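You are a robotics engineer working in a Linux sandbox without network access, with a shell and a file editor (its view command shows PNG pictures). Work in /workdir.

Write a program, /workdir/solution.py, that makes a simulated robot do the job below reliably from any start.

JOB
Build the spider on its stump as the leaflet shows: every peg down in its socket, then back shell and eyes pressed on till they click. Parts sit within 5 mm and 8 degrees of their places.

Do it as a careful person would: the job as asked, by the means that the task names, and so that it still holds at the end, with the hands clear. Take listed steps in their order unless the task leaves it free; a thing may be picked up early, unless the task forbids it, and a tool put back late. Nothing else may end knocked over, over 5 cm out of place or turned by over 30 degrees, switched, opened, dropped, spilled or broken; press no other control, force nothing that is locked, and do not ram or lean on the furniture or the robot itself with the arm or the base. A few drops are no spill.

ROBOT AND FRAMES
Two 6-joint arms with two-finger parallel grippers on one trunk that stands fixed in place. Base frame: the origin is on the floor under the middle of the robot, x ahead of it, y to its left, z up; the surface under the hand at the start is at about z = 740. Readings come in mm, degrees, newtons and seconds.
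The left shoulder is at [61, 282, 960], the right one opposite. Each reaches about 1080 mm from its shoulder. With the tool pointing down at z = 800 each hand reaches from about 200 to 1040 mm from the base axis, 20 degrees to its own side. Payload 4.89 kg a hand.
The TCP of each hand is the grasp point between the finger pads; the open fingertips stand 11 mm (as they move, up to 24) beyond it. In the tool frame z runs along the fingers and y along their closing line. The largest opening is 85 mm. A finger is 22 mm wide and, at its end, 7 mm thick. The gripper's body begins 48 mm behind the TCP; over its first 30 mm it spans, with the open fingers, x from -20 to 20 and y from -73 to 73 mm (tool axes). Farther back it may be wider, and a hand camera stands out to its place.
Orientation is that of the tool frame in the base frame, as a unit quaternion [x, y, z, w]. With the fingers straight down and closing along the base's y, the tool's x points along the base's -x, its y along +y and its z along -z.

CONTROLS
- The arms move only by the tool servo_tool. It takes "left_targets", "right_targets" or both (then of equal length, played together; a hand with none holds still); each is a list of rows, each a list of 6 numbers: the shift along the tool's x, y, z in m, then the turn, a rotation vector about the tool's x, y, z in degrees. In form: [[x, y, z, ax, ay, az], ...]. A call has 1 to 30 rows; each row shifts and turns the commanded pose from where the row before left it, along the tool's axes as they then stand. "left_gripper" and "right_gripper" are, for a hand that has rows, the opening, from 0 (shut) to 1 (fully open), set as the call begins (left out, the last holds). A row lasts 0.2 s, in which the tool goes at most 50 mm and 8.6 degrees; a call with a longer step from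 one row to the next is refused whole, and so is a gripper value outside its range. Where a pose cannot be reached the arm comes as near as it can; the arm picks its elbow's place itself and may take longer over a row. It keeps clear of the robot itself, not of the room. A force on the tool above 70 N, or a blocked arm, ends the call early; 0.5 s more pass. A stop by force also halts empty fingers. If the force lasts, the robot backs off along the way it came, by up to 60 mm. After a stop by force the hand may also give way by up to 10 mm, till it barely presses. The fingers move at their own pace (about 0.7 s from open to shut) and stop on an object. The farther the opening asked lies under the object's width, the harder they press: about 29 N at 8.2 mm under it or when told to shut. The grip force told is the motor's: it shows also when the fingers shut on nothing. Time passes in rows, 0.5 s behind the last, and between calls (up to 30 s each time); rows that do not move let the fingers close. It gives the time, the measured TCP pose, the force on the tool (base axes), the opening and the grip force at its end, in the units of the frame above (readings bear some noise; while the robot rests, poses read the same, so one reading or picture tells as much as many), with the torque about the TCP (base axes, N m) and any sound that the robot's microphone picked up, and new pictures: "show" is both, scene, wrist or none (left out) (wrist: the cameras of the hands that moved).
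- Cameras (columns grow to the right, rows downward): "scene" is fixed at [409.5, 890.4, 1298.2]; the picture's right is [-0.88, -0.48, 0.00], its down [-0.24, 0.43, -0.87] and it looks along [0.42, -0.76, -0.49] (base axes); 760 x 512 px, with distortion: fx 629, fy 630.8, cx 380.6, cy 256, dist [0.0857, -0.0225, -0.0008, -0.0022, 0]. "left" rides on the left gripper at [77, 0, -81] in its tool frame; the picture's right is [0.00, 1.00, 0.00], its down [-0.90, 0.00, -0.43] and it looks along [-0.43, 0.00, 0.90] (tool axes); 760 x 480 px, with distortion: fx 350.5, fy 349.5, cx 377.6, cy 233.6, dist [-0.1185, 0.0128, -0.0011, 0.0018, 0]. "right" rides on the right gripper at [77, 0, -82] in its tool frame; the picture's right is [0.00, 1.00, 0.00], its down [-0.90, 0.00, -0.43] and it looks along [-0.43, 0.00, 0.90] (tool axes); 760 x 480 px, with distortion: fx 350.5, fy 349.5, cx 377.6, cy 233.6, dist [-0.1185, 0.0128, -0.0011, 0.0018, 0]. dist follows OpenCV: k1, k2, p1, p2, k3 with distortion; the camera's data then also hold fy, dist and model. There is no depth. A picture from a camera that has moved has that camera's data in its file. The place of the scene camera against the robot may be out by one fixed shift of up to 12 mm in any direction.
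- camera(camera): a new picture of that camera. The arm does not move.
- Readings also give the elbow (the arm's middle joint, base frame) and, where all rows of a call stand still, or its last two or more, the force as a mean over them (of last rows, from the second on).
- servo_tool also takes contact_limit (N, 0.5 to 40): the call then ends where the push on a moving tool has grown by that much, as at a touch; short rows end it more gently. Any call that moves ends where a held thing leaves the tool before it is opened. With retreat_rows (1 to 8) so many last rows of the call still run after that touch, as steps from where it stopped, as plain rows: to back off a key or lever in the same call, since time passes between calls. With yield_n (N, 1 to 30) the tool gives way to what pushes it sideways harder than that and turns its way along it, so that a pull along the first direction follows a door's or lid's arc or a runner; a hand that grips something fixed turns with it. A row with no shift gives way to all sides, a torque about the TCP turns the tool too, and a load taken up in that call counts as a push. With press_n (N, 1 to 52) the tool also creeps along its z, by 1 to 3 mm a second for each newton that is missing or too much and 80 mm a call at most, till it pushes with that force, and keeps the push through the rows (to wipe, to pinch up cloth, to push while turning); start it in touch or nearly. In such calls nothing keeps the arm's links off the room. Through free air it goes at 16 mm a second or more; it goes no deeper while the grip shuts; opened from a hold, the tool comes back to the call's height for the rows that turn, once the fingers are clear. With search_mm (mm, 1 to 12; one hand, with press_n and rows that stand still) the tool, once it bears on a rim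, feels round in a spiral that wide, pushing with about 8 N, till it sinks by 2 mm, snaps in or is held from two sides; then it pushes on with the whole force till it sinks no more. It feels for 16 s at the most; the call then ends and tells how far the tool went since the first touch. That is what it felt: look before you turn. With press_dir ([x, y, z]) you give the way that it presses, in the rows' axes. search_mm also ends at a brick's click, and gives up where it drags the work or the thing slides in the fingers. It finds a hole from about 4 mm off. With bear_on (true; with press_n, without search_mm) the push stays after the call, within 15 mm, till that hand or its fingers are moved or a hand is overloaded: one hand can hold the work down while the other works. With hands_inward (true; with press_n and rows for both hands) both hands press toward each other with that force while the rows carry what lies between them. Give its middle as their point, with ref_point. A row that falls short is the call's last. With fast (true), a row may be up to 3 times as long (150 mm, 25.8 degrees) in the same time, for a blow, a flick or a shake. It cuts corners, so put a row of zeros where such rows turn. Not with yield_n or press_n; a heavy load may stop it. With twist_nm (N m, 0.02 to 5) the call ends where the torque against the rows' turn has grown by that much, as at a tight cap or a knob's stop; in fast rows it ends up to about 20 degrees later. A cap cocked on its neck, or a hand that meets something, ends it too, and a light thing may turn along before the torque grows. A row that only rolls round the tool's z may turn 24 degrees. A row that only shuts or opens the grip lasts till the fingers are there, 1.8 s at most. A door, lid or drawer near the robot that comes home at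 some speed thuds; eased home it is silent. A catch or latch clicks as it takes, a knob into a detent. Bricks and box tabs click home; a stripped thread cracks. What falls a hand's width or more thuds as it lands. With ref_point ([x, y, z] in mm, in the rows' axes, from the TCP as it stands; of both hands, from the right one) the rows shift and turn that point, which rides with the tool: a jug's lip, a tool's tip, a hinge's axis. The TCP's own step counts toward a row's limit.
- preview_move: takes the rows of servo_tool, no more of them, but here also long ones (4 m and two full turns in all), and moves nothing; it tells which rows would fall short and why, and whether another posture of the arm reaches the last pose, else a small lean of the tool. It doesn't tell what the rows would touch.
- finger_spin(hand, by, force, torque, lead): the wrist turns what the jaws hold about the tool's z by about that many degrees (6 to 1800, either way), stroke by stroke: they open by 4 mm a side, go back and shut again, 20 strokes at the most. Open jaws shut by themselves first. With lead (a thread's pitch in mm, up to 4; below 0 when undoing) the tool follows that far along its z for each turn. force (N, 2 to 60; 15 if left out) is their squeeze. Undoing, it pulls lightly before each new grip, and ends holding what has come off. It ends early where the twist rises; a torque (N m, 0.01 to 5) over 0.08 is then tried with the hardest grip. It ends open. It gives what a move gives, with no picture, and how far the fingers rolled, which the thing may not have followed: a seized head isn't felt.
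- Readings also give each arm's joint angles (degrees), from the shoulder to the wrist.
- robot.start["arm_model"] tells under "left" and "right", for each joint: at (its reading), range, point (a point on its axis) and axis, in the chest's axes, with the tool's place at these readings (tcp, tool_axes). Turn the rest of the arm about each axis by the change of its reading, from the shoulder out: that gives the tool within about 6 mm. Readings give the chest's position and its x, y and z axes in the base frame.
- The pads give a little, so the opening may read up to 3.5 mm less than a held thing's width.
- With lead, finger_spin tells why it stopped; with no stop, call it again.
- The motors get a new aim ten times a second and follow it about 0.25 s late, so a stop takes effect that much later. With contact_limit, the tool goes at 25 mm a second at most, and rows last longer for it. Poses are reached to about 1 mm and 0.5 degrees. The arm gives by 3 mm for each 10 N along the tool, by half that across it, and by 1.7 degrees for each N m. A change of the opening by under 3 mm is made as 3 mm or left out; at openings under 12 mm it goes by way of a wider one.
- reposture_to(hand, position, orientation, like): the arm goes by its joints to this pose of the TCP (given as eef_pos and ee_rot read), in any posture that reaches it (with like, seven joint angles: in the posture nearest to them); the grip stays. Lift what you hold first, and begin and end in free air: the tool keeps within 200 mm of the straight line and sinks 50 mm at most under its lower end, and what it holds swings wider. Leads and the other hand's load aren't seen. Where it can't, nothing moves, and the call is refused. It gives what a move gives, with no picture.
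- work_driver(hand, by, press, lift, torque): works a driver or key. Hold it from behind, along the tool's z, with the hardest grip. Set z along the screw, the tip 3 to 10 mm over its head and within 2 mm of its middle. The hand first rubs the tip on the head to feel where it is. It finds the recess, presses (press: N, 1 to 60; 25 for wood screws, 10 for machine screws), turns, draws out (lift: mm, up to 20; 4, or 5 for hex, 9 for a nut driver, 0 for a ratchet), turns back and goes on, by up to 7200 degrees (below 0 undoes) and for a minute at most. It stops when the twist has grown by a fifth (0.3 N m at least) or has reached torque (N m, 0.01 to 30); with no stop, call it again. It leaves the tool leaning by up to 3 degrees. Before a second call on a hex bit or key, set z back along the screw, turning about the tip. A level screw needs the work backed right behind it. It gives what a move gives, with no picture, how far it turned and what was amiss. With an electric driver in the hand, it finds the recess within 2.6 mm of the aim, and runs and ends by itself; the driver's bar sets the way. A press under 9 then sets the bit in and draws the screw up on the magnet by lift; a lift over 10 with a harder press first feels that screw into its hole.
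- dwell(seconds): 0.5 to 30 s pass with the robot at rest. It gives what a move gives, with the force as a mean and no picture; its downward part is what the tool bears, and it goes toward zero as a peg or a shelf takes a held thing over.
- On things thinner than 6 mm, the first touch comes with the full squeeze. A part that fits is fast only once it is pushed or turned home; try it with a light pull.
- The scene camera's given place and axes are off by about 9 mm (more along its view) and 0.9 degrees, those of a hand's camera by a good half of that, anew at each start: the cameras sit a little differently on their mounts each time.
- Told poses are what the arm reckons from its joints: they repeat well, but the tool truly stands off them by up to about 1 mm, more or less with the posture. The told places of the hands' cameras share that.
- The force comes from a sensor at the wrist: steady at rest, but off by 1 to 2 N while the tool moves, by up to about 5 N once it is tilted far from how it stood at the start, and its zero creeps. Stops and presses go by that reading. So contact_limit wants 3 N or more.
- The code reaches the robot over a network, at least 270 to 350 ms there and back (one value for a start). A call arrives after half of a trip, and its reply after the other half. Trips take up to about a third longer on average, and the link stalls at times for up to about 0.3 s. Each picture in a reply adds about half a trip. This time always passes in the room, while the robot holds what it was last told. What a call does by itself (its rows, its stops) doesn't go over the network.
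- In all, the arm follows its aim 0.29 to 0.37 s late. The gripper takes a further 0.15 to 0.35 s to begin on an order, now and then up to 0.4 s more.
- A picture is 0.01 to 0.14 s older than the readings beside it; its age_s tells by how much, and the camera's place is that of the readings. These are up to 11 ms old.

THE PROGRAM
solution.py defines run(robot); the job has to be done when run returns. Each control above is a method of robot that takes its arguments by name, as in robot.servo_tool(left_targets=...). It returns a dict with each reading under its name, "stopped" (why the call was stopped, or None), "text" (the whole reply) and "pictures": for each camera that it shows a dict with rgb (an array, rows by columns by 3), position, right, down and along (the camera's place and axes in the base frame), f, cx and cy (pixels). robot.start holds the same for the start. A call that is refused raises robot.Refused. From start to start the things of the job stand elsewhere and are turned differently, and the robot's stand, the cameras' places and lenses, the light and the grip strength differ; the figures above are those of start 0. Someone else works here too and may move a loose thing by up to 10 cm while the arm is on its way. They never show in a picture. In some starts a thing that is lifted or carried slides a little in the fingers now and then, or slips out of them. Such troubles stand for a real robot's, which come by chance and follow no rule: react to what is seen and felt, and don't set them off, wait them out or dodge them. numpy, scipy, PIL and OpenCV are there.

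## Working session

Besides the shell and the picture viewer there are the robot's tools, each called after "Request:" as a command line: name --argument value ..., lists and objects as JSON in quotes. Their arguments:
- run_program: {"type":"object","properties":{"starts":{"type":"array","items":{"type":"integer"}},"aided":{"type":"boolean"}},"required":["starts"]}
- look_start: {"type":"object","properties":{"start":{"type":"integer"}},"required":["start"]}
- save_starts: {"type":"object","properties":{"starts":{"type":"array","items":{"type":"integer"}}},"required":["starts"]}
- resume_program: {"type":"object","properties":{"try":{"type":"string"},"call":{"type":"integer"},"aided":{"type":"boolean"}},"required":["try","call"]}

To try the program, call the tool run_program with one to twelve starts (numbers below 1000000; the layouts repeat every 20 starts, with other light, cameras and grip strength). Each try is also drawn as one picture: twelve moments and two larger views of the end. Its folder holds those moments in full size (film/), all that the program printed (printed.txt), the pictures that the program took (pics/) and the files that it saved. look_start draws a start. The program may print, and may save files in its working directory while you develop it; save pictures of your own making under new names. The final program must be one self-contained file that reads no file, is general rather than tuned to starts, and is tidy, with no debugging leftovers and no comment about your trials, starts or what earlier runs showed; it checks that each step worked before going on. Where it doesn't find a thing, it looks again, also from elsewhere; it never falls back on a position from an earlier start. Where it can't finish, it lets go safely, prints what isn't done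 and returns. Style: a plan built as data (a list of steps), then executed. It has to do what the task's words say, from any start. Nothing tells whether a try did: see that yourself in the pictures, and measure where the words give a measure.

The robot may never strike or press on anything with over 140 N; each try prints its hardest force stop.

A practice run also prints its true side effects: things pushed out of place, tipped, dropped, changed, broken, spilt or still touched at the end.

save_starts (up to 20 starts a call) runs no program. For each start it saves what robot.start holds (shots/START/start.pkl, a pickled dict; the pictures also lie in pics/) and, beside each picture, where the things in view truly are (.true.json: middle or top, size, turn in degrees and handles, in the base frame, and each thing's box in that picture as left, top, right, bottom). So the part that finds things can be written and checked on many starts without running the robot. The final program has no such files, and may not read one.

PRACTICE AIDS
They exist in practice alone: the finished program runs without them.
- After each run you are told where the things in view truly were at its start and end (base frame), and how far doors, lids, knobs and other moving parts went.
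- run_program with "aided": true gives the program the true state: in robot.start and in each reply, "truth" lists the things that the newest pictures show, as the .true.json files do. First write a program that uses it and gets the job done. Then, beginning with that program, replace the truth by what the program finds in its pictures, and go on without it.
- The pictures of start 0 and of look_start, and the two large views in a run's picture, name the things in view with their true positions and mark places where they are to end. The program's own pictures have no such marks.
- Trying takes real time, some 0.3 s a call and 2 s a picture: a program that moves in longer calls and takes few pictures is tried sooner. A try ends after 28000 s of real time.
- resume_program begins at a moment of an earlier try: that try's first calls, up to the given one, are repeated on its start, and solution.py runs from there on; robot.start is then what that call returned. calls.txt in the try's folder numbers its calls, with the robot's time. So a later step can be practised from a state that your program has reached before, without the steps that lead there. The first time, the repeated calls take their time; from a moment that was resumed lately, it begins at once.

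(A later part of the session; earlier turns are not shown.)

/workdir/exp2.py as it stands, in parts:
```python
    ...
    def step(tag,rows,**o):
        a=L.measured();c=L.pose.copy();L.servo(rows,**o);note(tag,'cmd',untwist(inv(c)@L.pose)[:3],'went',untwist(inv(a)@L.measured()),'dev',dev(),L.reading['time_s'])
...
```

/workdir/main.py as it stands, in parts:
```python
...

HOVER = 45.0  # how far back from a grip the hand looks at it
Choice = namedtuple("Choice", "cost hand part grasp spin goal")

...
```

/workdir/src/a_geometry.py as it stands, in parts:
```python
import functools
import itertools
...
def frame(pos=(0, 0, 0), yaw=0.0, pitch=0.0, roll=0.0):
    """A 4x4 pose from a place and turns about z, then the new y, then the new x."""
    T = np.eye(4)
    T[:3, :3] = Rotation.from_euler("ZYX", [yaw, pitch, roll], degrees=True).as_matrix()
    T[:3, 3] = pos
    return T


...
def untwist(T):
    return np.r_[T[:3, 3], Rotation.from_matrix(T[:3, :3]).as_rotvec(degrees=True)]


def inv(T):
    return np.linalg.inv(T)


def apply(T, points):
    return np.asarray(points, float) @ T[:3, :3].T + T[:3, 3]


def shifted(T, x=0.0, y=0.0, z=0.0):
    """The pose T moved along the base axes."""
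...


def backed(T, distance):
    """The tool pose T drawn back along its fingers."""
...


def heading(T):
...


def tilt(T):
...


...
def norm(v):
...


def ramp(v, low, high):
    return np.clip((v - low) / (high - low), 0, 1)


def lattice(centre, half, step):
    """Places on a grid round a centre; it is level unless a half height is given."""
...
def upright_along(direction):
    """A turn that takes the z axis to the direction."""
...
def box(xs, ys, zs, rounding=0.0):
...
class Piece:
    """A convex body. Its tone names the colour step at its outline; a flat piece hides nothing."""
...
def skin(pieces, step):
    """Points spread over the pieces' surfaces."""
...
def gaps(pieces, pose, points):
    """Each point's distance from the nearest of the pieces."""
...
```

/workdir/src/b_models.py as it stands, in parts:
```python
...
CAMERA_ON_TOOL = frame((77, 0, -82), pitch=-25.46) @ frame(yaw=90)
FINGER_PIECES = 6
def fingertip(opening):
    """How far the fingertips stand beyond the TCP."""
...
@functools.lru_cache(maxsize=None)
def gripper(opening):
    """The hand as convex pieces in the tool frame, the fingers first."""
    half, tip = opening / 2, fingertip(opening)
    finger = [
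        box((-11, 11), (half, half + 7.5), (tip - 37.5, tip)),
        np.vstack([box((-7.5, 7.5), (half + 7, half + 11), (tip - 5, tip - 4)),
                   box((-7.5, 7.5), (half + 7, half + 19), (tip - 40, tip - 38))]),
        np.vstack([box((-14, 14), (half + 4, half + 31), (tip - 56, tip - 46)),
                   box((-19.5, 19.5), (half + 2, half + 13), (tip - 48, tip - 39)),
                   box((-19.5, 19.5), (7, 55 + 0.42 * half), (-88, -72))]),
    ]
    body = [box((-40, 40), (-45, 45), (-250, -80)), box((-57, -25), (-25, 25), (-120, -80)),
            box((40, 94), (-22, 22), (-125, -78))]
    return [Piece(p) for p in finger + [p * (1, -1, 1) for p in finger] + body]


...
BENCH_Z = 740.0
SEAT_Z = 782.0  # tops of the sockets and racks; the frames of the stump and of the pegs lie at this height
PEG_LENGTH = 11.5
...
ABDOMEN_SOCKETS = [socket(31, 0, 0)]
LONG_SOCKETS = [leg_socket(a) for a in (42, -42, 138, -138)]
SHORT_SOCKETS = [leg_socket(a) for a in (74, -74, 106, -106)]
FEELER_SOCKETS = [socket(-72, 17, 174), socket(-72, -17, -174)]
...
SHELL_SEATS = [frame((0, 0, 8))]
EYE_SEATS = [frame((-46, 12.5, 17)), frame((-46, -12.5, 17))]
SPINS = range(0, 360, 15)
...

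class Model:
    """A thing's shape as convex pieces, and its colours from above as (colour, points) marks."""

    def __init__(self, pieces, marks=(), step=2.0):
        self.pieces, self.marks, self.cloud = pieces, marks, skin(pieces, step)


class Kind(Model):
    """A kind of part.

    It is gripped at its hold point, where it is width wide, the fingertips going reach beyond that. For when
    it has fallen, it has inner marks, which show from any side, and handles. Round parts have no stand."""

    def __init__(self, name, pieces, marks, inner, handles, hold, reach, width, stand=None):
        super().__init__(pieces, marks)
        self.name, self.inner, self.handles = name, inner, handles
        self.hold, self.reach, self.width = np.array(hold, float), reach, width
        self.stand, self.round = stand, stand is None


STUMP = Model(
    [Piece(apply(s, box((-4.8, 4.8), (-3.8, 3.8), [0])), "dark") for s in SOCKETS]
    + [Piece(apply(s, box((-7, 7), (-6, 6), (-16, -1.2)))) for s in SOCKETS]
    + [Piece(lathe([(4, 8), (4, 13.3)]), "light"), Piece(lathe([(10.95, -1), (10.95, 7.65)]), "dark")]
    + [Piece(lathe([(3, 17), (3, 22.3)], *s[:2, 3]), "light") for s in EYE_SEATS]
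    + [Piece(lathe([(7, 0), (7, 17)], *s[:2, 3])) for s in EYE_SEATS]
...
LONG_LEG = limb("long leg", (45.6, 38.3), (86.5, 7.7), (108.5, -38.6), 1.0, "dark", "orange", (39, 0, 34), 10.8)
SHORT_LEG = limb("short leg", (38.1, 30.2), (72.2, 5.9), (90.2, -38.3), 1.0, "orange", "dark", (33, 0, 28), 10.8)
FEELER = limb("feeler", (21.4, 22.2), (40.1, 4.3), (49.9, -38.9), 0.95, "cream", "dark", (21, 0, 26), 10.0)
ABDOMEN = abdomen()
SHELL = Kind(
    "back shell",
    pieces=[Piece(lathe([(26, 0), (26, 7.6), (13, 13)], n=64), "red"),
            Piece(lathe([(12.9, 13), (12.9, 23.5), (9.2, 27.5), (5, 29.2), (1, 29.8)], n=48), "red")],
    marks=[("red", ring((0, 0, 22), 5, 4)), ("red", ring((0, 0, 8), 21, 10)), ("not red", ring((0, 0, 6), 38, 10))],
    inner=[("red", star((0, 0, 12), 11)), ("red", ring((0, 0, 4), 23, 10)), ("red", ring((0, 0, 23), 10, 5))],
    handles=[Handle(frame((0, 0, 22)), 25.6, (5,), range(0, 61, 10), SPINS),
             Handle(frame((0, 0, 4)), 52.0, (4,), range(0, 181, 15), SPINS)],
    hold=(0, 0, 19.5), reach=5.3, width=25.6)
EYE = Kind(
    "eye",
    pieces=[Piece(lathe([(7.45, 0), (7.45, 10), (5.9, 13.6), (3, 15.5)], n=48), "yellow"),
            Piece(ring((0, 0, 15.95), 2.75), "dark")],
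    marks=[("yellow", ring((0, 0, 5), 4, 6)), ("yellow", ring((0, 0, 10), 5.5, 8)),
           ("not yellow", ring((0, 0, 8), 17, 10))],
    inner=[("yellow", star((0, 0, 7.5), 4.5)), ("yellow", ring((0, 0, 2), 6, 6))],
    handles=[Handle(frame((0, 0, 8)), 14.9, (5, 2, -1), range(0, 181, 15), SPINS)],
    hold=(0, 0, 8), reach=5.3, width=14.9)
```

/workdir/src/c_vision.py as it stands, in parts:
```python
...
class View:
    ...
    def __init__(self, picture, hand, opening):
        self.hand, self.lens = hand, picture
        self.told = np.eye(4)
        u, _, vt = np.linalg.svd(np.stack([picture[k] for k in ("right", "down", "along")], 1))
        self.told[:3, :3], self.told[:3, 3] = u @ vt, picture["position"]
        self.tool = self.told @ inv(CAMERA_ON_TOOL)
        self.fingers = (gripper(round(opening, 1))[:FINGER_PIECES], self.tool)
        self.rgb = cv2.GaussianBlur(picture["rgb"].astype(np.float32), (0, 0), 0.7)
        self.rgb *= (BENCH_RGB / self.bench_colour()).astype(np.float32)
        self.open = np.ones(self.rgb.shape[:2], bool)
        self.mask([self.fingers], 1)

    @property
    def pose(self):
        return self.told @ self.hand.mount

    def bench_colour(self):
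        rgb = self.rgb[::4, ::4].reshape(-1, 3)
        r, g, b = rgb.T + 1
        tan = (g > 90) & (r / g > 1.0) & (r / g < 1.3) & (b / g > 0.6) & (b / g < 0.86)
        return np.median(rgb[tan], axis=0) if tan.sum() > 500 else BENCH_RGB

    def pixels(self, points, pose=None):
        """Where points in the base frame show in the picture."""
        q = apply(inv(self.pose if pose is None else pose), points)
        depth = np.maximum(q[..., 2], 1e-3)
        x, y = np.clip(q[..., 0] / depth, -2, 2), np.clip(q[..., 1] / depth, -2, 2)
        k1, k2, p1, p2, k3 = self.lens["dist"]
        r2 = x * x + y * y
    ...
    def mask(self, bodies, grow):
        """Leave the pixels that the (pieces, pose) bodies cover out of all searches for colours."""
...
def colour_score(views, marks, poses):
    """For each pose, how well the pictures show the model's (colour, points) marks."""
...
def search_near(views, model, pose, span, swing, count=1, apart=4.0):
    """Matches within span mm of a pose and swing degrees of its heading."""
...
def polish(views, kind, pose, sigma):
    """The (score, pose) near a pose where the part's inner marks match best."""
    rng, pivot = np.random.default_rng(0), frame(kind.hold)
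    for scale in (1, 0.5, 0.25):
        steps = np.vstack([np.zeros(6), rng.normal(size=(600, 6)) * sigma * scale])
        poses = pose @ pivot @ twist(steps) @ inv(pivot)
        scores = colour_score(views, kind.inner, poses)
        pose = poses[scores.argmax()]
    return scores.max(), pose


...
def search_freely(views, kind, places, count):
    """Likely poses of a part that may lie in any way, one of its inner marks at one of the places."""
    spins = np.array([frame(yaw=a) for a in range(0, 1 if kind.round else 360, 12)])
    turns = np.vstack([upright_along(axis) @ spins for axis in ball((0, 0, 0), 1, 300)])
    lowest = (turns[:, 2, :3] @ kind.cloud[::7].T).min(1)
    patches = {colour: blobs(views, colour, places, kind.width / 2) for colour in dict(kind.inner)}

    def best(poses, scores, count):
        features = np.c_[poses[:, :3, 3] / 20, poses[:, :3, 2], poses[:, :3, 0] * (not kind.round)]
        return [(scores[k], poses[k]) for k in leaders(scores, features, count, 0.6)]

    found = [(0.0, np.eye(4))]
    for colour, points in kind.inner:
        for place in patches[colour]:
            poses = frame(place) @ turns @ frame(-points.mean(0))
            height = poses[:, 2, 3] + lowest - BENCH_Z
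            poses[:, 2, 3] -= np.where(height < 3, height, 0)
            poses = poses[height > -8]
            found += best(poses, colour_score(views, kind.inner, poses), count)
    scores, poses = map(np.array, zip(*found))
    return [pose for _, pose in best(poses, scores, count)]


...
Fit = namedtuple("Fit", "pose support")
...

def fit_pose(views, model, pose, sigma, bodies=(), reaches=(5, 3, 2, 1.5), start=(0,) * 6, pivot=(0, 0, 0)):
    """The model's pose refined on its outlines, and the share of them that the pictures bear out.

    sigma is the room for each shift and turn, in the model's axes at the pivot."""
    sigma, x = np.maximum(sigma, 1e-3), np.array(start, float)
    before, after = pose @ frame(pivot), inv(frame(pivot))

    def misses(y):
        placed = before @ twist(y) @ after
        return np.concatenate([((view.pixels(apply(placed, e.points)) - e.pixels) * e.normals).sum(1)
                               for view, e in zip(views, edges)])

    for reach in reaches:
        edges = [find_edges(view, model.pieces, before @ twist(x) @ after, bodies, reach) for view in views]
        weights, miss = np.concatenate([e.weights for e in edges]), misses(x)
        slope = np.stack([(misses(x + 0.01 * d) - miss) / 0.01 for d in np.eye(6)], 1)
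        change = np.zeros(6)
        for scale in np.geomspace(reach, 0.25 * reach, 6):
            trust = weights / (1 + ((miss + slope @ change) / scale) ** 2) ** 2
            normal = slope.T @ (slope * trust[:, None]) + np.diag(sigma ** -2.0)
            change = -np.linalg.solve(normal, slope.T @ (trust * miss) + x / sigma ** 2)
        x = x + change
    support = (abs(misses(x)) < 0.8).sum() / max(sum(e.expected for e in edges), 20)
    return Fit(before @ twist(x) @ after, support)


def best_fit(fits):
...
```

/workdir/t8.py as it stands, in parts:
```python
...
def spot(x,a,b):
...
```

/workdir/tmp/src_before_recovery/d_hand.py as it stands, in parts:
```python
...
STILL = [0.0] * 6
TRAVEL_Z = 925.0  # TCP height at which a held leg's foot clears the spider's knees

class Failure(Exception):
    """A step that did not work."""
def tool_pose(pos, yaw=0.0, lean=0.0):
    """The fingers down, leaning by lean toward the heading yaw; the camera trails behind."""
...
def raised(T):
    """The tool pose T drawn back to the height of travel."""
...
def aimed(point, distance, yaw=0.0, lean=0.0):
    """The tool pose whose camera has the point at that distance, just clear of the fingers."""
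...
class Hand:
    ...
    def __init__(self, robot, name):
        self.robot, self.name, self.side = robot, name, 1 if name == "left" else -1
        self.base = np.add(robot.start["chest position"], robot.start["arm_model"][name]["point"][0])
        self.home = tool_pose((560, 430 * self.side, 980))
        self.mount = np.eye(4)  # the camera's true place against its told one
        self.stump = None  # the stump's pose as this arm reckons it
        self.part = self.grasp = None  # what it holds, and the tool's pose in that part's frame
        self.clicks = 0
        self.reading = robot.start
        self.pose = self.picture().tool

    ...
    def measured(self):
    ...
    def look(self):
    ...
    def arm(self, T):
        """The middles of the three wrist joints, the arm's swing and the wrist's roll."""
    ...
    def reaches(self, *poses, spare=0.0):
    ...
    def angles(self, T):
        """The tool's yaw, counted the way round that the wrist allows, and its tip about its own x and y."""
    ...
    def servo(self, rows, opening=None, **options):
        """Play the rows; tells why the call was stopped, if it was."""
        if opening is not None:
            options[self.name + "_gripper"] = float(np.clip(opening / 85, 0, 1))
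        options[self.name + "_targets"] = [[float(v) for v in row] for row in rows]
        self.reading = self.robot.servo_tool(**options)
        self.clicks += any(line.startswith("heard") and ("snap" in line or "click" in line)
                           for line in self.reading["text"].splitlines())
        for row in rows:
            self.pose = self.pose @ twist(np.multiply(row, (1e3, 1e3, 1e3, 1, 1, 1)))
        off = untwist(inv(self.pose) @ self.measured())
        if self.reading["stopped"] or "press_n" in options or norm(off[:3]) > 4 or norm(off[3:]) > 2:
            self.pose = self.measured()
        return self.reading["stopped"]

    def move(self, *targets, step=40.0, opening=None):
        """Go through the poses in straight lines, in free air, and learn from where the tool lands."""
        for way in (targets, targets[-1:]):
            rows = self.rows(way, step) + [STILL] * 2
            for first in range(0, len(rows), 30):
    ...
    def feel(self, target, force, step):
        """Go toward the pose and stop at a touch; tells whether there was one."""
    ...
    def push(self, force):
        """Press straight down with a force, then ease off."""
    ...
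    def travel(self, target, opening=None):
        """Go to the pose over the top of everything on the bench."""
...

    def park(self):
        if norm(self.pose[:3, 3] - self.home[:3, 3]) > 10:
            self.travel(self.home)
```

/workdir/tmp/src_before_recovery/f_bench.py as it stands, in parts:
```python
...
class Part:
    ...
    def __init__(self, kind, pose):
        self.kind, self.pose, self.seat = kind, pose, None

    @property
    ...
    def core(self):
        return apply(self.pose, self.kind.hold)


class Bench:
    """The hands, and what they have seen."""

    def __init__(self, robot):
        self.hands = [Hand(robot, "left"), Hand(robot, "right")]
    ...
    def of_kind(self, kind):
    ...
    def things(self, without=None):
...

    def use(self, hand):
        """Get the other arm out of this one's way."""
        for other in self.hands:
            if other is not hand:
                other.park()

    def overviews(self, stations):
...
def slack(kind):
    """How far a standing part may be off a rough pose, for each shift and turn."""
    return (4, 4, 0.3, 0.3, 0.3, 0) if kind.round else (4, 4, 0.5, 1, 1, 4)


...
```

```bash
cd /workdir; python3 - <<'E'
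p='/workdir/src/c_vision.py';s=open(p).read()
s=s.replace('''            poses[:, 2, 3] -= np.where(height < 3, height, 0)
            poses = poses[height > -8]
''','''            resting = poses.copy()
            resting[:, 2, 3] -= height
            poses = np.vstack([poses[height > 3], resting[(height > -8) & (height < kind.width)]])
''')
s=s.replace('''def fit_pose(views, model, pose, sigma, bodies=(), reaches=(5, 3, 2, 1.5), start=(0,) * 6, pivot=(0, 0, 0)):
    """The model's pose refined on its outlines, and the share of them that the pictures bear out.

    sigma is the room for each shift and turn, in the model's axes at the pivot."""
    sigma, x = np.maximum(sigma, 1e-3), np.array(start, float)
    before, after = pose @ frame(pivot), inv(frame(pivot))
''','''def fit_pose(views, model, pose, sigma, bodies=(), reaches=(5, 3, 2, 1.5), pivot=None):
    """The model's pose refined on its outlines, and the share of them that the pictures bear out.

    sigma is the room for each shift and turn: in the model's axes at a pivot, else in the base's axes."""
    sigma, x = np.maximum(sigma, 1e-3), np.zeros(6)
    before = frame(pose[:3, 3]) if pivot is None else pose @ frame(pivot)
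    after = inv(before) @ pose
''')
open(p,'w').write(s)

p='/workdir/src/b_models.py';s=open(p).read()
s=s.replace('''    finger = [
        box((-11, 11), (half, half + 7.5), (tip - 37.5, tip)),
''','''    finger = [
        box((-11, 11), (half, half + 7.5), (tip - 37.5, tip), 1.0),
''')
s=s.replace('''    """The hand as convex pieces in the tool frame, the fingers first."""''','''    """The hand in the tool frame; the fingers are its first pieces."""''')
s=s.replace('''    return [Piece(p) for p in finger + [p * (1, -1, 1) for p in finger] + body]
''','''    fingers = [Piece(p * (1, side, 1), "pad" if p is finger[0] else None) for p in finger for side in (1, -1)]
    return Model(fingers + [Piece(p) for p in body], step=6.0)
''')
m=s[s.index('class Model:'):s.index('class Kind(Model)')]
s=s.replace(m,'')
s=s.replace("gripper(opening):","gripper(opening):")
open(p,'w').write(s)
p='/workdir/src/a_geometry.py';s=open(p).read()
s+='''

class Model:
    """A thing's shape as convex pieces, and its colours from above as (colour, points) marks."""

    def __init__(self, pieces, marks=(), step=2.0):
        self.pieces, self.marks, self.step = pieces, marks, step

    @functools.cached_property
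    def cloud(self):
        return skin(self.pieces, self.step)
'''
s=s.replace('''def ramp(''','''def unit(v):
    return v / norm(v)


def ramp(''')
open(p,'w').write(s)

p='/workdir/src/c_vision.py';s=open(p).read()
s=s.replace('''        self.fingers = (gripper(round(opening, 1))[:FINGER_PIECES], self.tool)
''','''        self.gripper = gripper(round(opening, 1))
''')
s=s.replace('''    def bench_colour(self):''','''    @property
    def tool(self):
        return self.told @ inv(CAMERA_ON_TOOL)

    @property
    def fingers(self):
        return self.gripper.pieces[:FINGER_PIECES], self.tool

    def bench_colour(self):''')
s=s.replace('''        self.tool = self.told @ inv(CAMERA_ON_TOOL)
''','')
open(p,'w').write(s)

p='/workdir/src/d_hand.py';s=open(p).read()
s=s.replace('''        self.part = self.grasp = None  # what it holds, and the tool's pose in that part's frame
''','''        self.part = self.grasp = self.width = None  # what it holds, the tool's pose in that part's frame, the gap
''')
s=s.replace('''        self.reading = self.robot.servo_tool(**options)
''','''        try:
            self.reading = self.robot.servo_tool(**options)
        except self.robot.Refused as refusal:
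            raise Failure(f"a move of the {self.name} arm was refused: {refusal}") from refusal
''')
s=s.replace('''            self.pose = self.measured()
        return self.reading["stopped"]
''','''            self.pose = self.measured()
        if self.part and self.opening < self.width - 4:
            part = self.give_up()
            part.lost = True
            raise Failure(f"the {part.kind.name} has slipped out of the fingers")
        return self.reading["stopped"]
''')
s=s.replace('''    def park(self):''','''    def hold(self, part, grasp):
        self.part, self.grasp, self.width = part, grasp, self.opening

    def give_up(self):
        """The part counts as no longer held, and as being where the fingers had it."""
        part, self.part = self.part, None
        part.pose = self.pose @ inv(self.grasp)
        return part

    def release(self, room=7):
        """Open the fingers and draw them back."""
        self.give_up()
        self.grip(self.width + room)
        self.move(backed(self.pose, HOVER), step=12)

    def park(self):''')
s=s.replace('''TRAVEL_Z = 925.0 ''','''HOVER = 45.0  # how far back from a grip the hand looks at it
TRAVEL_Z = 925.0 ''')
open(p,'w').write(s)

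p='/workdir/src/f_bench.py';s=open(p).read()
s=s.replace('''        self.kind, self.pose, self.seat = kind, pose, None
''','''        self.kind, self.pose, self.seat, self.lost = kind, pose, None, False
''')
s=s.replace('''        return apply(self.pose, self.kind.hold)

''','''        return apply(self.pose, self.kind.hold)

    @property
    def fallen(self):
        return tilt(self.pose) > 10 or abs(self.pose[2, 3] - (BENCH_Z if self.kind.round else SEAT_Z)) > 4

''')
s=s.replace('''    def use(self, hand):
        """Get the other arm out of this one's way."""
        for other in self.hands:
            if other is not hand:
                other.park()
''','''    def other(self, hand):
        return self.hands[hand is self.hands[0]]

    def use(self, hand):
        """Get the other arm out of this one's way."""
        self.other(hand).park()
''')
open(p,'w').write(s)
E
cat > src/g_choose.py <<'E'


# ---------------------------------------------------------------- choosing a hand and a grip

MEETING = np.array([590.0, 0, 950])  # where the hands show and pass parts to each other
STEEPEST = 56.0  # how far the tool may lean near the bench
Grip = namedtuple("Grip", "grasp width opening effort")  # grasp: the tool's pose in the part's frame
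Choice = namedtuple("Choice", "cost part hand grip spin goal then", defaults=(None, None, 0, None, None))


def cheapest(choices):
    return min(choices, key=lambda choice: choice.cost)


def fitting_grips(kind):
    """The grips in which a part can be put on its seat, the easiest first."""
    leans = (0, 8, -8, 16, -16) if kind.round else (-8, 0, -16, 8, -24, 16, 24, 32)
    for lean in leans:
        slant = np.sin(np.radians(lean))
        tool = tool_pose(kind.hold + (7 * slant * kind.round, 0, 0), 0, lean)
        grasp = backed(tool, fingertip(kind.width) - kind.reach + 9 * abs(slant))
        yield Grip(grasp, kind.width, kind.width + 14, abs(lean - leans[0]) / 10)


@functools.lru_cache(maxsize=None)
def handle_grips(kind):
    """All grips on a part's handles. A round part is spun instead of its grips, and may lie off the pads' middle."""
    grips, asides = [], (0, 4, -4, 7.5, -7.5) if kind.round else (0,)
    for handle in kind.handles:
        opening = handle.width + 8
        for reach, lean, sign, aside, spin in itertools.product(
                handle.reaches, handle.leans, (1, -1), asides, handle.spins):
            tool = handle.pose @ tool_pose((0, 0, 0), spin, sign * lean)
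            grasp = tool @ frame((aside, 0, reach - fingertip(handle.width)))
            if gaps(gripper(opening).pieces, grasp, kind.cloud[::3]).min() > 1:
                effort = 0.3 * (handle.reaches[0] - reach) + aside ** 2 / 30 + abs(lean - handle.leans[0]) / 200
                grips.append(Grip(grasp, handle.width, opening, effort))
    return grips


def leaning(tool):
    return 180 - tilt(tool)


def crowding(bench, hand, tool, opening, cloud):
    """The cost of coming to a tool pose and leaving it: it grows as room shrinks and is endless without any."""
    if leaning(tool) > STEEPEST:
        return np.inf
    pieces = gripper(opening).pieces
    heights = [apply(tool, piece.points)[:, 2].min() - BENCH_Z for piece in pieces]
    floor = min(6 * min(heights), min(heights[FINGER_PIECES:]))
    way = [tool, backed(tool, HOVER / 2), backed(tool, HOVER), shifted(tool, z=20)]
    if floor < 1 or not hand.reaches(*way, shifted(tool, z=HOVER), raised(tool), spare=3):
        return np.inf
    near, gap = cloud[norm(cloud - tool[:3, 3]) < 170], floor
    for T in way:
        gap = min(gap, gaps(pieces, T, near).min(initial=50))
        if gap < 1:
            return np.inf
    gap = min(gap, min(norm(cloud - joint).min() for joint in hand.arm(tool)[0]) - 55)
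    doubt = gaps(pieces, tool, bench.clutter[norm(bench.clutter - tool[:3, 3]) < 200]).min(initial=50)
    strain = sum(not hand.reaches(*way, spare=spare) for spare in (10, 25)) + abs(hand.angles(tool)[0]) / 250
    return np.inf if gap < 1 else 8 / gap + 4 * ramp(doubt, 25, -25) + 0.5 * strain


def best_spin(bench, hand, kind, pose, grasp, opening, cloud):
    """The least crowding of a grip at a pose, and the part's spin for it if the part is round."""
    return min((crowding(bench, hand, pose @ frame(yaw=spin) @ grasp, opening, cloud), spin)
               for spin in (SPINS if kind.round else [0]))


def putting(bench, hand, part, grip, goal, cloud):
    """The choice for bringing a part that is held in that grip to a goal."""
    cost, spin = best_spin(bench, hand, part.kind, goal, grip.grasp, grip.width + 7, cloud)
    return Choice(grip.effort + cost, part, hand, grip, 0, goal @ frame(yaw=spin))


def direct_choice(bench, parts, goals):
    """The choice for the first goal to be served, such that the other parts suit the other goals."""
    kind, table = parts[0].kind, [[Choice(np.inf, part) for _ in goals] for part in parts]
    clouds = [bench.cloud(part) for part in parts]
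    cloud = clouds[0] if len(parts) == 1 else bench.cloud()
    for grip, hand in itertools.product(fitting_grips(kind), bench.hands):
        if all(choice.cost <= grip.effort + 0.5 for row in table for choice in row):
            continue
        takes = [best_spin(bench, hand, kind, part.pose, grip.grasp, grip.opening, others)
                 for part, others in zip(parts, clouds)]
        if min(takes)[0] == np.inf:
            continue
        for j, goal in enumerate(goals):
            put = putting(bench, hand, parts[0], grip, goal, cloud)
            for row, part, (cost, spin) in zip(table, parts, takes):
                row[j] = cheapest([row[j], put._replace(cost=cost + put.cost, part=part, spin=spin)])
    rows, columns = linear_sum_assignment([[min(choice.cost, 1000) for choice in row] for row in table])
    return table[rows[columns.argmin()]][columns.min()]


def free_spot(bench, part):
    """A bare place for a loose part, in easy reach and clear of the spider to be."""
    places, stump = bench.bare, bench.stump.pose[:3, 3]
    side = np.sign(part.pose[1, 3] - stump[1])
    taken = np.vstack([bench.cloud(part), bench.clutter])[:, :2]
    free = (cKDTree(taken).query(places[:, :2])[0] > 70) & (norm(places - stump) > 215)
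    free &= cKDTree(places).query_ball_point(places, 45, return_length=True) > 64
    if not free.any():
        raise Failure("there is no free place on the bench")
    return frame(places[free][norm(places[free] - (stump + (-150, 260 * side, 0))).argmin()])


def passing(giver, grip, then):
    """The choice for passing a part on to the hand and grip of another choice; both tools come from above."""
    given, taken = grip.grasp, then.grip.grasp
    angle = np.degrees(np.arccos(np.clip(given[:3, 2] @ taken[:3, 2], -1, 1)))
    if not 70 < angle < 150:
        return Choice(np.inf, then.part)
    up, left = -unit(given[:3, 2] + taken[:3, 2]), giver.side * unit(taken[:3, 2] - given[:3, 2])
    pose = frame(MEETING)
    pose[:3, :3] = np.cross(left, up), left, up
    pose = pose @ frame(-(given[:3, 3] + taken[:3, 3]) / 2)
    if not all(hand.reaches(pose @ grasp, backed(pose @ grasp, 2 * HOVER), spare=20)
               for hand, grasp in ((giver, given), (then.hand, taken))):
        return Choice(np.inf, then.part)
    cloud = apply(given, gripper(grip.opening).cloud)
    gap = min(gaps(gripper(then.grip.opening).pieces, backed(taken, back), cloud).min() for back in (0, 20))
    cost = np.inf if gap < 4 else grip.effort + then.cost + 20 / gap + abs(angle - 90) / 50
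    return Choice(cost, then.part, giver, grip, 0, pose, then)


def rescue_choice(bench, part, goals=()):
    """The choice for taking a part by a handle and passing it on toward a goal.

    A round part goes to a free spot instead, by itself if it can be stood up there, else passed or laid down."""
    kind, cloud, best = part.kind, bench.cloud(part), Choice(np.inf, part)
    goals = [free_spot(bench, part)] if kind.round else goals
    thens = {hand: sorted((putting(bench, bench.other(hand), part, grip, goal, cloud)
                           for grip in fitting_grips(kind) for goal in goals), key=lambda choice: choice.cost)
             for hand in bench.hands}

    def onward(hand, grip):
        ways = [putting(bench, hand, part, grip, goals[0], cloud)] if kind.round else []
        if kind is EYE and part.fallen:
            on_side = [goals[0] @ frame((0, 0, kind.width / 2), yaw, 90) for yaw in (0, 180)]
            ways += [putting(bench, hand, part, grip._replace(effort=grip.effort + 6), T, cloud) for T in on_side]
        elif kind is not EYE:
            ways += [passing(hand, grip, then._replace(cost=then.cost + 6 * kind.round)) for then in thens[hand][:8]]
        return cheapest(ways)

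    for grip, hand in itertools.product(sorted(handle_grips(kind), key=lambda grip: grip.effort), bench.hands):
        lean = min(leaning(part.pose @ frame(yaw=spin) @ grip.grasp) for spin in (SPINS if kind.round else [0]))
        if lean > STEEPEST or grip.effort + lean / 30 + 1 > best.cost:
            continue
        cost, spin = best_spin(bench, hand, kind, part.pose, grip.grasp, grip.opening, cloud)
        if grip.effort + lean / 30 + cost < best.cost:
            way = onward(hand, grip)
            best = cheapest([best, way._replace(cost=way.cost + lean / 30 + cost, spin=spin)])
    return best


def next_choice(bench, kind, seats):
    """The choice for the next part of a kind; fallen parts go first."""
    parts = [part for part in bench.of_kind(kind) if part.seat is None]
    goals = [bench.stump.pose @ seat for seat in seats]
    choice = direct_choice(bench, [part for part in parts if part.fallen] or parts, goals)
    return choice if choice.hand else rescue_choice(bench, choice.part, goals)
E
python3 - <<'E'
p='/workdir/src/b_models.py';s=open(p).read()
s=s.replace("range(0, 61, 10), SPINS),","range(0, 61, 10), [0]),").replace("(4,), range(0, 181, 15), SPINS)]","(4,), range(0, 181, 15), [0])]").replace("(5, 2, -1), range(0, 181, 15), SPINS)]","(5, 2.5, 0), range(0, 181, 15), [0])]")
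open(p,'w').write(s)
E
cat > src/h_act.py <<'E'


# ---------------------------------------------------------------- seeing a part again

SEEN = 0.5  # the share of its outline that must be borne out for a part to count as seen
CLOSE_REACHES = (8, 5, 3, 2, 1.5)
SIDES = [(0, 5), (70, 10), (-70, 10), (0, 30), (35, 30), (-35, 30), (130, 10), (-130, 10)]  # yaw, lean
SEARCH_SHIFTS = [(0, 0), (0, -220), (0, 220), (-180, 0), (0, -440), (0, 440)]


def look_round(bench, point, distance):
    """Pictures of a point from up to four sides."""
    cloud = bench.cloud()
    stations = {hand: [tool for tool in (aimed(point, distance, *side) for side in SIDES)
                       if crowding(bench, hand, tool, 85, cloud) < 4][:4] for hand in bench.hands}
    hand = max(bench.hands, key=lambda hand: (len(stations[hand]), hand.side * point[1]))
    bench.use(hand)
    views = []
    for tool in sorted(stations[hand], key=lambda tool: hand.angles(tool)[0]):
        hand.travel(tool, 85)
        views.append(hand.look())
    return views


def locate(bench, views, part, span):
    """Look for a part within span mm of where it was, and lying as it did; tells whether it was seen."""
    kind, bodies = part.kind, bench.bodies(part.pose, part)
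    matches = [] if part.fallen else search_near(views, kind, part.pose, span, 0 if kind.round else 8, 3, 8.0)
    guesses = [part.pose] + [pose for _, pose in matches if bench.vacant(part, pose)]
    fit = best_fit(fit_pose(views, kind, pose, slack(kind), bodies, CLOSE_REACHES) for pose in guesses)
    if fit.support > SEEN:
        part.pose = fit.pose
    return fit.support > SEEN


def spot_lying(bench, part, point, distance, span):
    """Look round a point for a part that may lie in any way within the span; gives the best fit."""
    kind, bodies = part.kind, [thing.body for thing in bench.things(part)]
    views = look_round(bench, point, distance)
    if len(views) < 2:
        return Fit(None, 0.0)
    for view in views:
        view.mask(bodies, 5)
    places, known = lattice((*point[:2], BENCH_Z + 45), (span, span, 42), 3), cKDTree(bench.cloud(part))
    best, fit = 0.0, Fit(None, 0.0)
    for guess in search_freely(views, kind, places, 20):
        if not kind.round:
            guess = polish(views, kind, guess, (1.5, 1.5, 1.5, 5, 5, 5))
        room = (4, 4, 4, 12, 12, 0 if kind.round else 12)
        trial = fit_pose(views, kind, guess, room, bench.bodies(guess, part), (6, 4, 3, 2, 1.5), kind.hold)
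        cloud = apply(trial.pose, kind.cloud)
        height = cloud[:, 2].min() - BENCH_Z
        borne = ramp(min(height, known.query(cloud)[0].min()), 8, 3) * ramp(height, -9, -4)
        merit = trial.support * borne * colour_score(views, kind.inner, trial.pose[None])[0] ** 0.5
        if merit > best and bench.vacant(part, trial.pose):
            best, fit = merit, trial
    return fit


def settled(kind, pose):
    """A round part's pose made exact if it stands or lies on the bench."""
    for angle in (0, 90, 180) if kind.round else ():
        exact = frame(apply(pose, kind.hold)) @ upright_along(pose[:3, 2]) @ frame(pitch=angle - tilt(pose))
        exact = exact @ frame(-kind.hold)
        height = apply(exact, kind.cloud)[:, 2].min() - BENCH_Z
        if abs(tilt(pose) - angle) < 12 and abs(height) < 3:
            return shifted(exact, z=-height)
    return pose


def seek(bench, part):
    """Find a part that has fallen or been moved: from high up, further and further afield, then from close by."""
    for shift in SEARCH_SHIFTS:
        point = np.r_[part.core[:2] + shift, BENCH_Z + 20]
        fit = spot_lying(bench, part, point, 300, 220)
        if fit.support > 0.3:
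            fit = spot_lying(bench, part, apply(fit.pose, part.kind.cloud.mean(0)), 190, 70)
        if fit.support > SEEN:
            part.pose, part.lost = settled(part.kind, fit.pose), False
            return
    raise Failure(f"the {part.kind.name} is not to be seen")


def seated(bench, views, part, seat):
    """Whether the pictures show a part down on a seat; its pose becomes what they show."""
    kind, bodies = part.kind, bench.bodies(seat, part)
    if kind.round:
        guesses, room = [shifted(seat, z=z) for z in (0, 5)], (1, 1, 1, 1, 1, 0)
    else:
        guesses, room = [seat @ frame((0, 0, z), pitch=1 + 0.55 * z) for z in (0, 6, PEG_LENGTH)], (1, 1, 1.5, 2, 2, 2)
    fit = best_fit(fit_pose(views, kind, pose, room, bodies) for pose in guesses)
    off = untwist(inv(seat) @ fit.pose)
    if fit.support > SEEN:
        part.pose = fit.pose
    return fit.support > SEEN and norm(off[:3]) < 3 and norm(off[3:]) < 5


# ---------------------------------------------------------------- taking a part

def close_on(hand, tool, grip):
    """Go in round a part and shut the fingers; if it is not between them, draw back. Tells whether it is."""
    hand.move(backed(tool, 25))
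    if hand.feel(tool, 6, 8):
        hand.move(backed(hand.pose, 1.5))
    if norm(hand.pose[:3, 3] - tool[:3, 3]) < 3.5 and abs(hand.grip(0) - grip.width) < 3:
        return True
    hand.grip(grip.opening)
    hand.move(backed(hand.pose, HOVER), step=15)
    return False


def take(bench, choose):
    """Pick up the part of a choice, choosing anew if it has been moved; gives the choice."""
    for _ in range(5):
        choice = choose()
        hand, part, grip = choice.hand, choice.part, choice.grip
        if hand is None:
            raise Failure(f"no hand can get at the {part.kind.name}")
        bench.use(hand)
        part.pose = expected = part.pose @ frame(yaw=choice.spin)
        hand.travel(backed(part.pose @ grip.grasp, HOVER), grip.opening)
        view = hand.look()
        if not (locate(bench, [view], part, 8) or locate(bench, [view], part, 130)):
            seek(bench, part)
        elif norm(part.pose[:3, 3] - expected[:3, 3]) < 6 and close_on(hand, part.pose @ grip.grasp, grip):
            view = hand.look()
            fit = fit_pose([view], part.kind, part.pose, 0.4 * slack(part.kind), bench.bodies(part.pose, part))
            hand.hold(part, inv(fit.pose if fit.support > SEEN else part.pose) @ view.tool)
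            hand.move(shifted(hand.pose, z=18), step=5)
            return choice
    raise Failure(f"the {part.kind.name} could not be taken")


def examine(bench, hand, room):
    """Find how a part lies in the fingers, from the cameras of both hands.

    Gives the shift from this arm's reckoning to the other's, which shows at the finger pads."""
    kind, own, side = hand.part.kind, hand.look(), bench.other(hand).look()
    held, holder = own.tool @ inv(hand.grasp), [(own.gripper.pieces, own.tool)]
    pads = fit_pose([side], own.gripper, own.tool, (2, 2, 2, 0.1, 0.1, 0.1), [(kind.pieces, held)], CLOSE_REACHES)
    shift = pads.pose @ inv(own.tool) if pads.support > SEEN else np.eye(4)
    side.told = inv(shift) @ side.told
    side.mask(holder, 1)
    guesses = [held] + [polish([own, side], kind, held, scale * np.array(room)) for scale in (0.5, 1, 2)]
    guesses += [held @ frame(kind.hold, roll=roll) @ frame(-kind.hold) for roll in (12, -12) if kind is ABDOMEN]
    fit = best_fit(fit_pose([own, side], kind, pose, room, holder, CLOSE_REACHES, kind.hold) for pose in guesses)
    if fit.support < 0.4:
        raise Failure(f"the {kind.name} is not to be seen in the fingers")
    hand.grasp = inv(fit.pose) @ own.tool
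    return shift


def inspect(bench, hand):
    """Show a pegged part to the other hand, which sees it from the side."""
    kind, other = hand.part.kind, bench.other(hand)
    pose = frame(MEETING, roll=-45 * hand.side) @ frame(-kind.hold)
    hand.travel(pose @ hand.grasp)
    other.travel(aimed(apply(pose, kind.hold * (1, 1, 0.3)), 210, 90 * hand.side, 15), 85)
    examine(bench, hand, (3, 1, 4, 8, 8, 8) if kind is ABDOMEN else (3, 0.3, 4, 1, 8, 1))
    other.park()


def pass_on(bench, choice):
    """Pass the held part to the other hand; gives that hand's choice."""
    giver, then = choice.hand, choice.then
    taker, grip = then.hand, then.grip
    giver.travel(shifted(giver.pose, *(MEETING - giver.pose[:3, 3])))
    giver.move(choice.goal @ choice.grip.grasp)
    taker.travel(backed(choice.goal @ grip.grasp, 2 * HOVER), grip.opening)
    for _ in range(3):
        tool = examine(bench, giver, (2, 2, 2, 5, 5, 5)) @ giver.pose @ inv(giver.grasp) @ grip.grasp
        taker.move(backed(tool, 2 * HOVER))
        if close_on(taker, tool, grip):
            taker.hold(choice.part, grip.grasp)
            giver.release(8)
            giver.move(backed(giver.pose, HOVER))
            giver.park()
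            return then
    taker.park()
    raise Failure(f"the {choice.part.kind.name} could not be passed to the other hand")


def set_down(hand, pose):
    """Lower the held part till the bench bears it, and let go."""
    tool = pose @ hand.grasp
    hand.travel(shifted(tool, z=25))
    hand.feel(shifted(tool, z=-8), 4, 2)
    part = hand.part
    hand.release()
    part.pose = settled(part.kind, part.pose)


def empty_hands(bench):
    """Lay whatever a hand still holds on a free spot."""
    for hand in bench.hands:
        part = hand.part
        if part:
            bench.use(hand)
            pose = tool_pose((0, 0, 0), hand.arm(hand.home)[1]) @ inv(hand.grasp)
            if part.kind.round and tilt(pose) < STEEPEST:
                pose = frame(yaw=heading(pose))
            cloud = apply(pose, part.kind.cloud)
            foot = np.r_[cloud[:, :2].mean(0), cloud[:, 2].min()]
            set_down(hand, shifted(pose, *(free_spot(bench, part)[:3, 3] - foot)))
            part.lost = part.fallen or not part.kind.round


# ---------------------------------------------------------------- fitting a part

DEPTHS = (11.0, 9.9, 8.8, 7.0, 4.5, 2.0, -0.6)  # heights of a peg's shoulder over its socket, step by step
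AIMS = [(0, 0), (0, 0), (0, 0), (0.7, 0), (-0.7, 0), (0, 0.7), (0, -0.7), (0, 0),
        (0.8, 0.7), (-0.8, -0.7), (-0.8, 0.7), (0.8, -0.7)]


def sight(bench, hand, goal):
    """Hold the part over its goal and see both in one picture; gives the seat and the fit of the held part."""
    part, kind = hand.part, hand.part.kind
    seat = inv(bench.stump.pose) @ goal
    eye = (hand.grasp @ CAMERA_ON_TOOL)[:3, 3]
    ahead = 15 if kind.round else -12 + 28.5 * eye[0] / (eye[2] + PEG_LENGTH)  # a peg shows against the grey plate
    hand.travel(hand.stump @ seat @ frame((ahead, 0, 40)) @ hand.grasp)
    view = hand.look()
    room = (0.5, 0.3, 0.5, 0.5, 1.5, 0 if kind.round else 0.5)
    held = fit_pose([view], kind, view.tool @ inv(hand.grasp), room, bench.bodies(goal, part), pivot=kind.hold)
    part.pose = held.pose
    if held.support > SEEN:
        hand.grasp = inv(held.pose) @ view.tool
    room = (0.6, 0.6, 0.2, 0.05, 0.05, 0.3)
    stump = fit_pose([view], STUMP, hand.stump, room, bench.bodies(goal, bench.stump), (3, 2, 1.5))
    return stump.pose @ seat, held


def probe(bench, hand, seat):
    """Lower a peg into its socket by small steps, since a few newtons turn the part in the fingers."""
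    tool = seat @ frame((0.25, 0, 0)) @ hand.grasp
    hand.move(shifted(tool, z=20), shifted(tool, z=13.5), step=8)
    hand.servo([STILL] * 4)
    rest = hand.force
    for height in DEPTHS:
        hand.servo(hand.rows([shifted(tool, z=height)], 5) + [STILL] * 3)
        if (hand.force - rest)[2] > 2.2:
            break
    return height < 3 and seated(bench, [hand.look()], hand.part, seat)


def press(hand, seat):
    """Set a cap on its stud and press, harder and harder, till it clicks."""
    tool, clicks = seat @ hand.grasp, hand.clicks
    hand.move(shifted(tool, z=20), shifted(tool, z=10), step=8)
    hand.feel(shifted(tool, z=-2), 4, 1)
    if hand.clicks == clicks and hand.measured()[2, 3] - tool[2, 3] > 3.8:
        return False
    for force in (12, 18, 24, 30, 36):
        if hand.clicks == clicks:
            hand.push(force)
    return hand.clicks > clicks


def place_peg(bench, hand, goal):
    """Put the held part's peg into the goal's socket and let go; tells whether it is seen to sit there."""
    part = hand.part
    for tries, aim in enumerate(AIMS):
        seat, held = sight(bench, hand, goal)
        if held.support < 0.62 or tries in (2, 7):
            inspect(bench, hand)
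            seat, _ = sight(bench, hand, goal)
        if probe(bench, hand, seat @ frame((*aim, 0))):
            hand.release()
            return seated(bench, [hand.look()], part, seat)
        hand.move(shifted(hand.pose, z=16), step=5)
    raise Failure(f"the {part.kind.name} would not go into its socket")


def place_cap(bench, hand, goal):
    """Press the held part on the goal's stud till it clicks, and let go."""
    part = hand.part
    for aim in AIMS[1:7]:
        seat, held = sight(bench, hand, goal)
        if held.support < SEEN:
            raise Failure(f"the {part.kind.name} has slid in the fingers")
        if press(hand, seat @ frame((*aim, 0))):
            hand.release()
            return True
        hand.move(shifted(hand.pose, z=16), step=5)
    raise Failure(f"the {part.kind.name} would not click on")
E
cat > src/i_run.py <<'E'


# ---------------------------------------------------------------- the plan

SPARE_TRIES = 7


def shift_part(bench, choose):
    """Take a part and bring it to the goal of the choice: a seat, or else a spot on the bench."""
    choice = take(bench, choose)
    part, kind = choice.part, choice.part.kind
    if choice.then:
        choice = pass_on(bench, choice)
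        if not kind.round:
            inspect(bench, choice.hand)
    if choice.goal[2, 3] < SEAT_Z - 10:
        set_down(choice.hand, choice.goal)
    elif (place_cap if kind.round else place_peg)(bench, choice.hand, choice.goal):
        part.seat = inv(bench.stump.pose) @ choice.goal
    else:
        part.lost = True


def work_off(bench, pending, choose):
    """Shift parts till nothing is pending; after a mishap, empty the hands and find the parts again."""
    for _ in range(len(pending()) + SPARE_TRIES):
        try:
            empty_hands(bench)
            for part in bench.parts:
                if part.lost:
                    seek(bench, part)
            if pending():
                shift_part(bench, lambda: choose(pending()))
            if not pending():
                return
        except Failure as trouble:
            print(f"Trying again: {trouble}.")
    raise Failure("the tries are used up")


def clear(bench):
    """Move the loose parts that lie where the limbs will stand, or too close to them to be taken later."""
    spider = np.vstack([apply(bench.stump.pose @ seat, kind.cloud) for kind in SEATS for seat in SEATS[kind]])

    def in_the_way():
        return [part for part in bench.parts if part.kind.round
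                and (part.lost or norm(spider[:, :2] - part.pose[:2, 3]).min() < 28 + part.kind.width)]

    work_off(bench, in_the_way, lambda parts: rescue_choice(bench, parts[0]))


def fit(bench, kind):
    """Fill every seat of a kind with a part."""
    def empty_seats():
        filled = [part.seat[:3, 3] for part in bench.of_kind(kind) if part.seat is not None]
        return [seat for seat in SEATS[kind] if all(norm(seat[:3, 3] - place) > 1 for place in filled)]

    work_off(bench, empty_seats, lambda seats: next_choice(bench, kind, seats))


def unseated(bench):
    """The fitted parts that a look round the spider does not show on their seats."""
    parts = [part for part in bench.parts if part.seat is not None]
    for distance in (260, 210):
        views = look_round(bench, bench.stump.pose[:3, 3], distance) if parts else []
        parts = [part for part in parts if not seated(bench, views, part, views[0].hand.stump @ part.seat)]
    return parts


def check_pegs(bench):
    """Fit anew whatever does not sit right, while the shell still leaves the pegs free."""
    for _ in range(3):
        parts = unseated(bench)
        if not parts:
            return
        for part in parts:
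            part.seat = None
        for kind in dict.fromkeys(part.kind for part in parts):
            fit(bench, kind)
    raise Failure("not every peg is seen to be down")


def check_all(bench):
    parts = unseated(bench)
    if parts:
        raise Failure("not seen to sit right: " + ", ".join(part.kind.name for part in parts))


def withdraw(bench):
    empty_hands(bench)
    for hand in bench.hands:
        hand.park()


SEATS = {ABDOMEN: ABDOMEN_SOCKETS, LONG_LEG: LONG_SOCKETS, SHORT_LEG: SHORT_SOCKETS, FEELER: FEELER_SOCKETS,
         SHELL: SHELL_SEATS, EYE: EYE_SEATS}
PLAN = [
    ("find the stump and the parts", survey),
    ("clear the bench round the stump", clear),
    ("fit the abdomen", fit, ABDOMEN),
    ("fit the long legs", fit, LONG_LEG),
    ("fit the short legs", fit, SHORT_LEG),
    ("fit the feelers", fit, FEELER),
    ("check that every peg is down", check_pegs),
    ("press on the back shell", fit, SHELL),
    ("press on the eyes", fit, EYE),
    ("check the whole spider", check_all),
    ("take the hands away", withdraw),
]


def run(robot):
    bench = Bench(robot)
    for done, (_, step, *arguments) in enumerate(PLAN):
        try:
            step(bench, *arguments)
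        except Failure as trouble:
            print(f"Stopped: {trouble}. Not done: " + "; ".join(name for name, *_ in PLAN[done:-1]))
            with contextlib.suppress(Failure):
                withdraw(bench)
            return
    print("The spider is built.")
E
python3 - <<'E'
p='/workdir/src/a_geometry.py';s=open(p).read()
s=s.replace("import functools","import contextlib\nimport functools");open(p,'w').write(s)
p='/workdir/src/c_vision.py';s=open(p).read()
s=s.replace('''"""The (score, pose) near a pose where''','''"""The pose near a given one where''').replace('''        scores = colour_score(views, kind.inner, poses)
        pose = poses[scores.argmax()]
    return scores.max(), pose''','''        pose = poses[colour_score(views, kind.inner, poses).argmax()]
    return pose''');open(p,'w').write(s)
p='/workdir/src/f_bench.py';s=open(p).read()
s=s.replace('''    return (4, 4, 0.3, 0.3, 0.3, 0) if kind.round else (4, 4, 0.5, 1, 1, 4)''','''    return np.array((4, 4, 0.3, 0.3, 0.3, 0) if kind.round else (4, 4, 0.5, 1, 1, 4))''')
s=s.replace('''    def other(self, hand):''','''    def vacant(self, part, pose):
        """Whether no other part is known to be where the part would be at that pose."""
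        return all(norm(other.core - apply(pose, part.kind.hold)) > 10 for other in self.parts if other is not part)

    def other(self, hand):''')
open(p,'w').write(s)
E
python3 build.py; python3 -c "import main"; grep -h "HELD \(eye\|back\)" runs/013*/dev.txt | awk '{print $2,$NF}' | sort | awk '{printf "%s:%.2f ",$1,$2}'; echo; grep -h "HELD \(long\|short\|feel\|abd\)" runs/013*/dev.txt | awk '{print $2,$NF}' | sort | awk '{printf "%s%.2f ",substr($1,1,1),$2}'; cat t20.py | head -30
```

```text
back:0.69 back:0.72 back:0.75 back:0.79 back:0.86 back:0.86 back:0.87 back:0.94 back:0.94 back:0.97 eye:0.64 eye:0.65 eye:0.65 eye:0.65 eye:0.65 eye:0.66 eye:0.67 eye:0.67 eye:0.68 eye:0.69 eye:0.70 eye:0.72 eye:0.72 eye:0.73 eye:0.74 eye:0.74 eye:0.77 eye:0.77 eye:0.86 eye:0.89 eye:0.93 eye:0.93 eye:0.95 eye:0.95 eye:0.95 eye:0.98 eye:0.98 
a0.39 a0.51 a0.63 a0.64 a0.68 a0.69 a0.69 a0.70 f0.68 f0.69 f0.70 f0.70 f0.70 f0.71 f0.71 f0.71 f0.72 f0.73 f0.73 f0.74 f0.74 f0.74 f0.74 f0.75 f0.76 f0.77 f0.78 f0.80 f0.80 f0.84 f0.84 l0.66 l0.69 l0.71 l0.71 l0.72 l0.72 l0.73 l0.73 l0.73 l0.73 l0.74 l0.74 l0.74 l0.75 l0.75 l0.75 l0.76 l0.76 l0.77 l0.78 l0.78 l0.78 l0.79 l0.80 l0.81 l0.81 l0.83 l0.84 s0.71 s0.71 s0.72 s0.72 s0.73 s0.76 s0.78 s0.78 s0.78 s0.78 s0.80 s0.80 s0.80 s0.81 s0.82 s0.82 s0.82 s0.83 s0.83 s0.84 s0.84 s0.86 s0.86 s0.86 s0.86 s0.87 s0.88 s0.89 from lay import *
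import main,sys
def truthpose(t):
    off={'long spider leg':52.3,'short spider leg':43.3,'spider feeler':23.3,'spider abdomen':34.2}.get(t['name'],0)
    return np.array([t['centre'][0]-off,t['centre'][1]])
NM={'long spider leg':LONG_LEG,'short spider leg':SHORT_LEG,'spider feeler':FEELER,'spider abdomen':ABDOMEN,'back shell':SHELL,'spider eye':EYE}
if __name__=='__main__':
  ims=[]
  for s in map(int,sys.argv[2:]):
    l=load(f'{sys.argv[1]}_start{s}');d=start(s%20);b=Bench(Rb(d));th=things(s%20)
    views=[view(l,k) for k,e in enumerate(l) if 'calib' not in e['who']][:8]
    b.stump=l[-1]['stump'] if l[-1]['stump'] is not None else [e['stump'] for e in l if e['stump'] is not None][-1];b.stump=Part(STUMP,b.stump);b.fixtures=[b.stump]
    _s=main.search;_f=main.fit_pose;rec=[]
    def S(*a,**k):
        r=_s(*a,**k);rec.clear();rec.extend([[x[0]] for x in r]);return r
    def F(*a,**k):
        r=_f(*a,**k);e=[x for x in rec if len(x)==1][0];e+=[r.support,r.pose];return r
    main.search=S;main.fit_pose=F;t=time.time();print('start',s)
    for kind in KIT:
        if kind is ABDOMEN: b.map_floor(views)
        find_parts(b,views,kind);T=[truthpose(t) for t in th if NM.get(t['name']) is kind]
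        print('  ',kind.name[:6],len(b.of_kind(kind)),' '.join(f"{'' if (e:=min(norm(p[:2,3]-x) for x in T))<6 else 'X'}{a:.2f}/{c:.2f}({e:.0f})" for a,c,p in sorted(rec,key=lambda r:-r[0]*r[1])[max(KIT[kind]-2,0):KIT[kind]+1]),end=' |')
    main.search=_s;main.fit_pose=_f;print('  ',round(time.time()-t,1))
    im=np.zeros((71,141,3),np.uint8)
    for P,c in((b.bare,(120,170,200)),(b.clutter,(0,0,255)),(b.cloud(),(255,0,0))):
        im[(np.rint((1200-P[:,0])/10)).astype(int),(np.rint((700-P[:,1])/10)).astype(int)]=c
    ims.append(cv2.resize(im,None,fx=3,fy=3,interpolation=cv2.INTER_NEAREST))
  sheet(ims,3)
```

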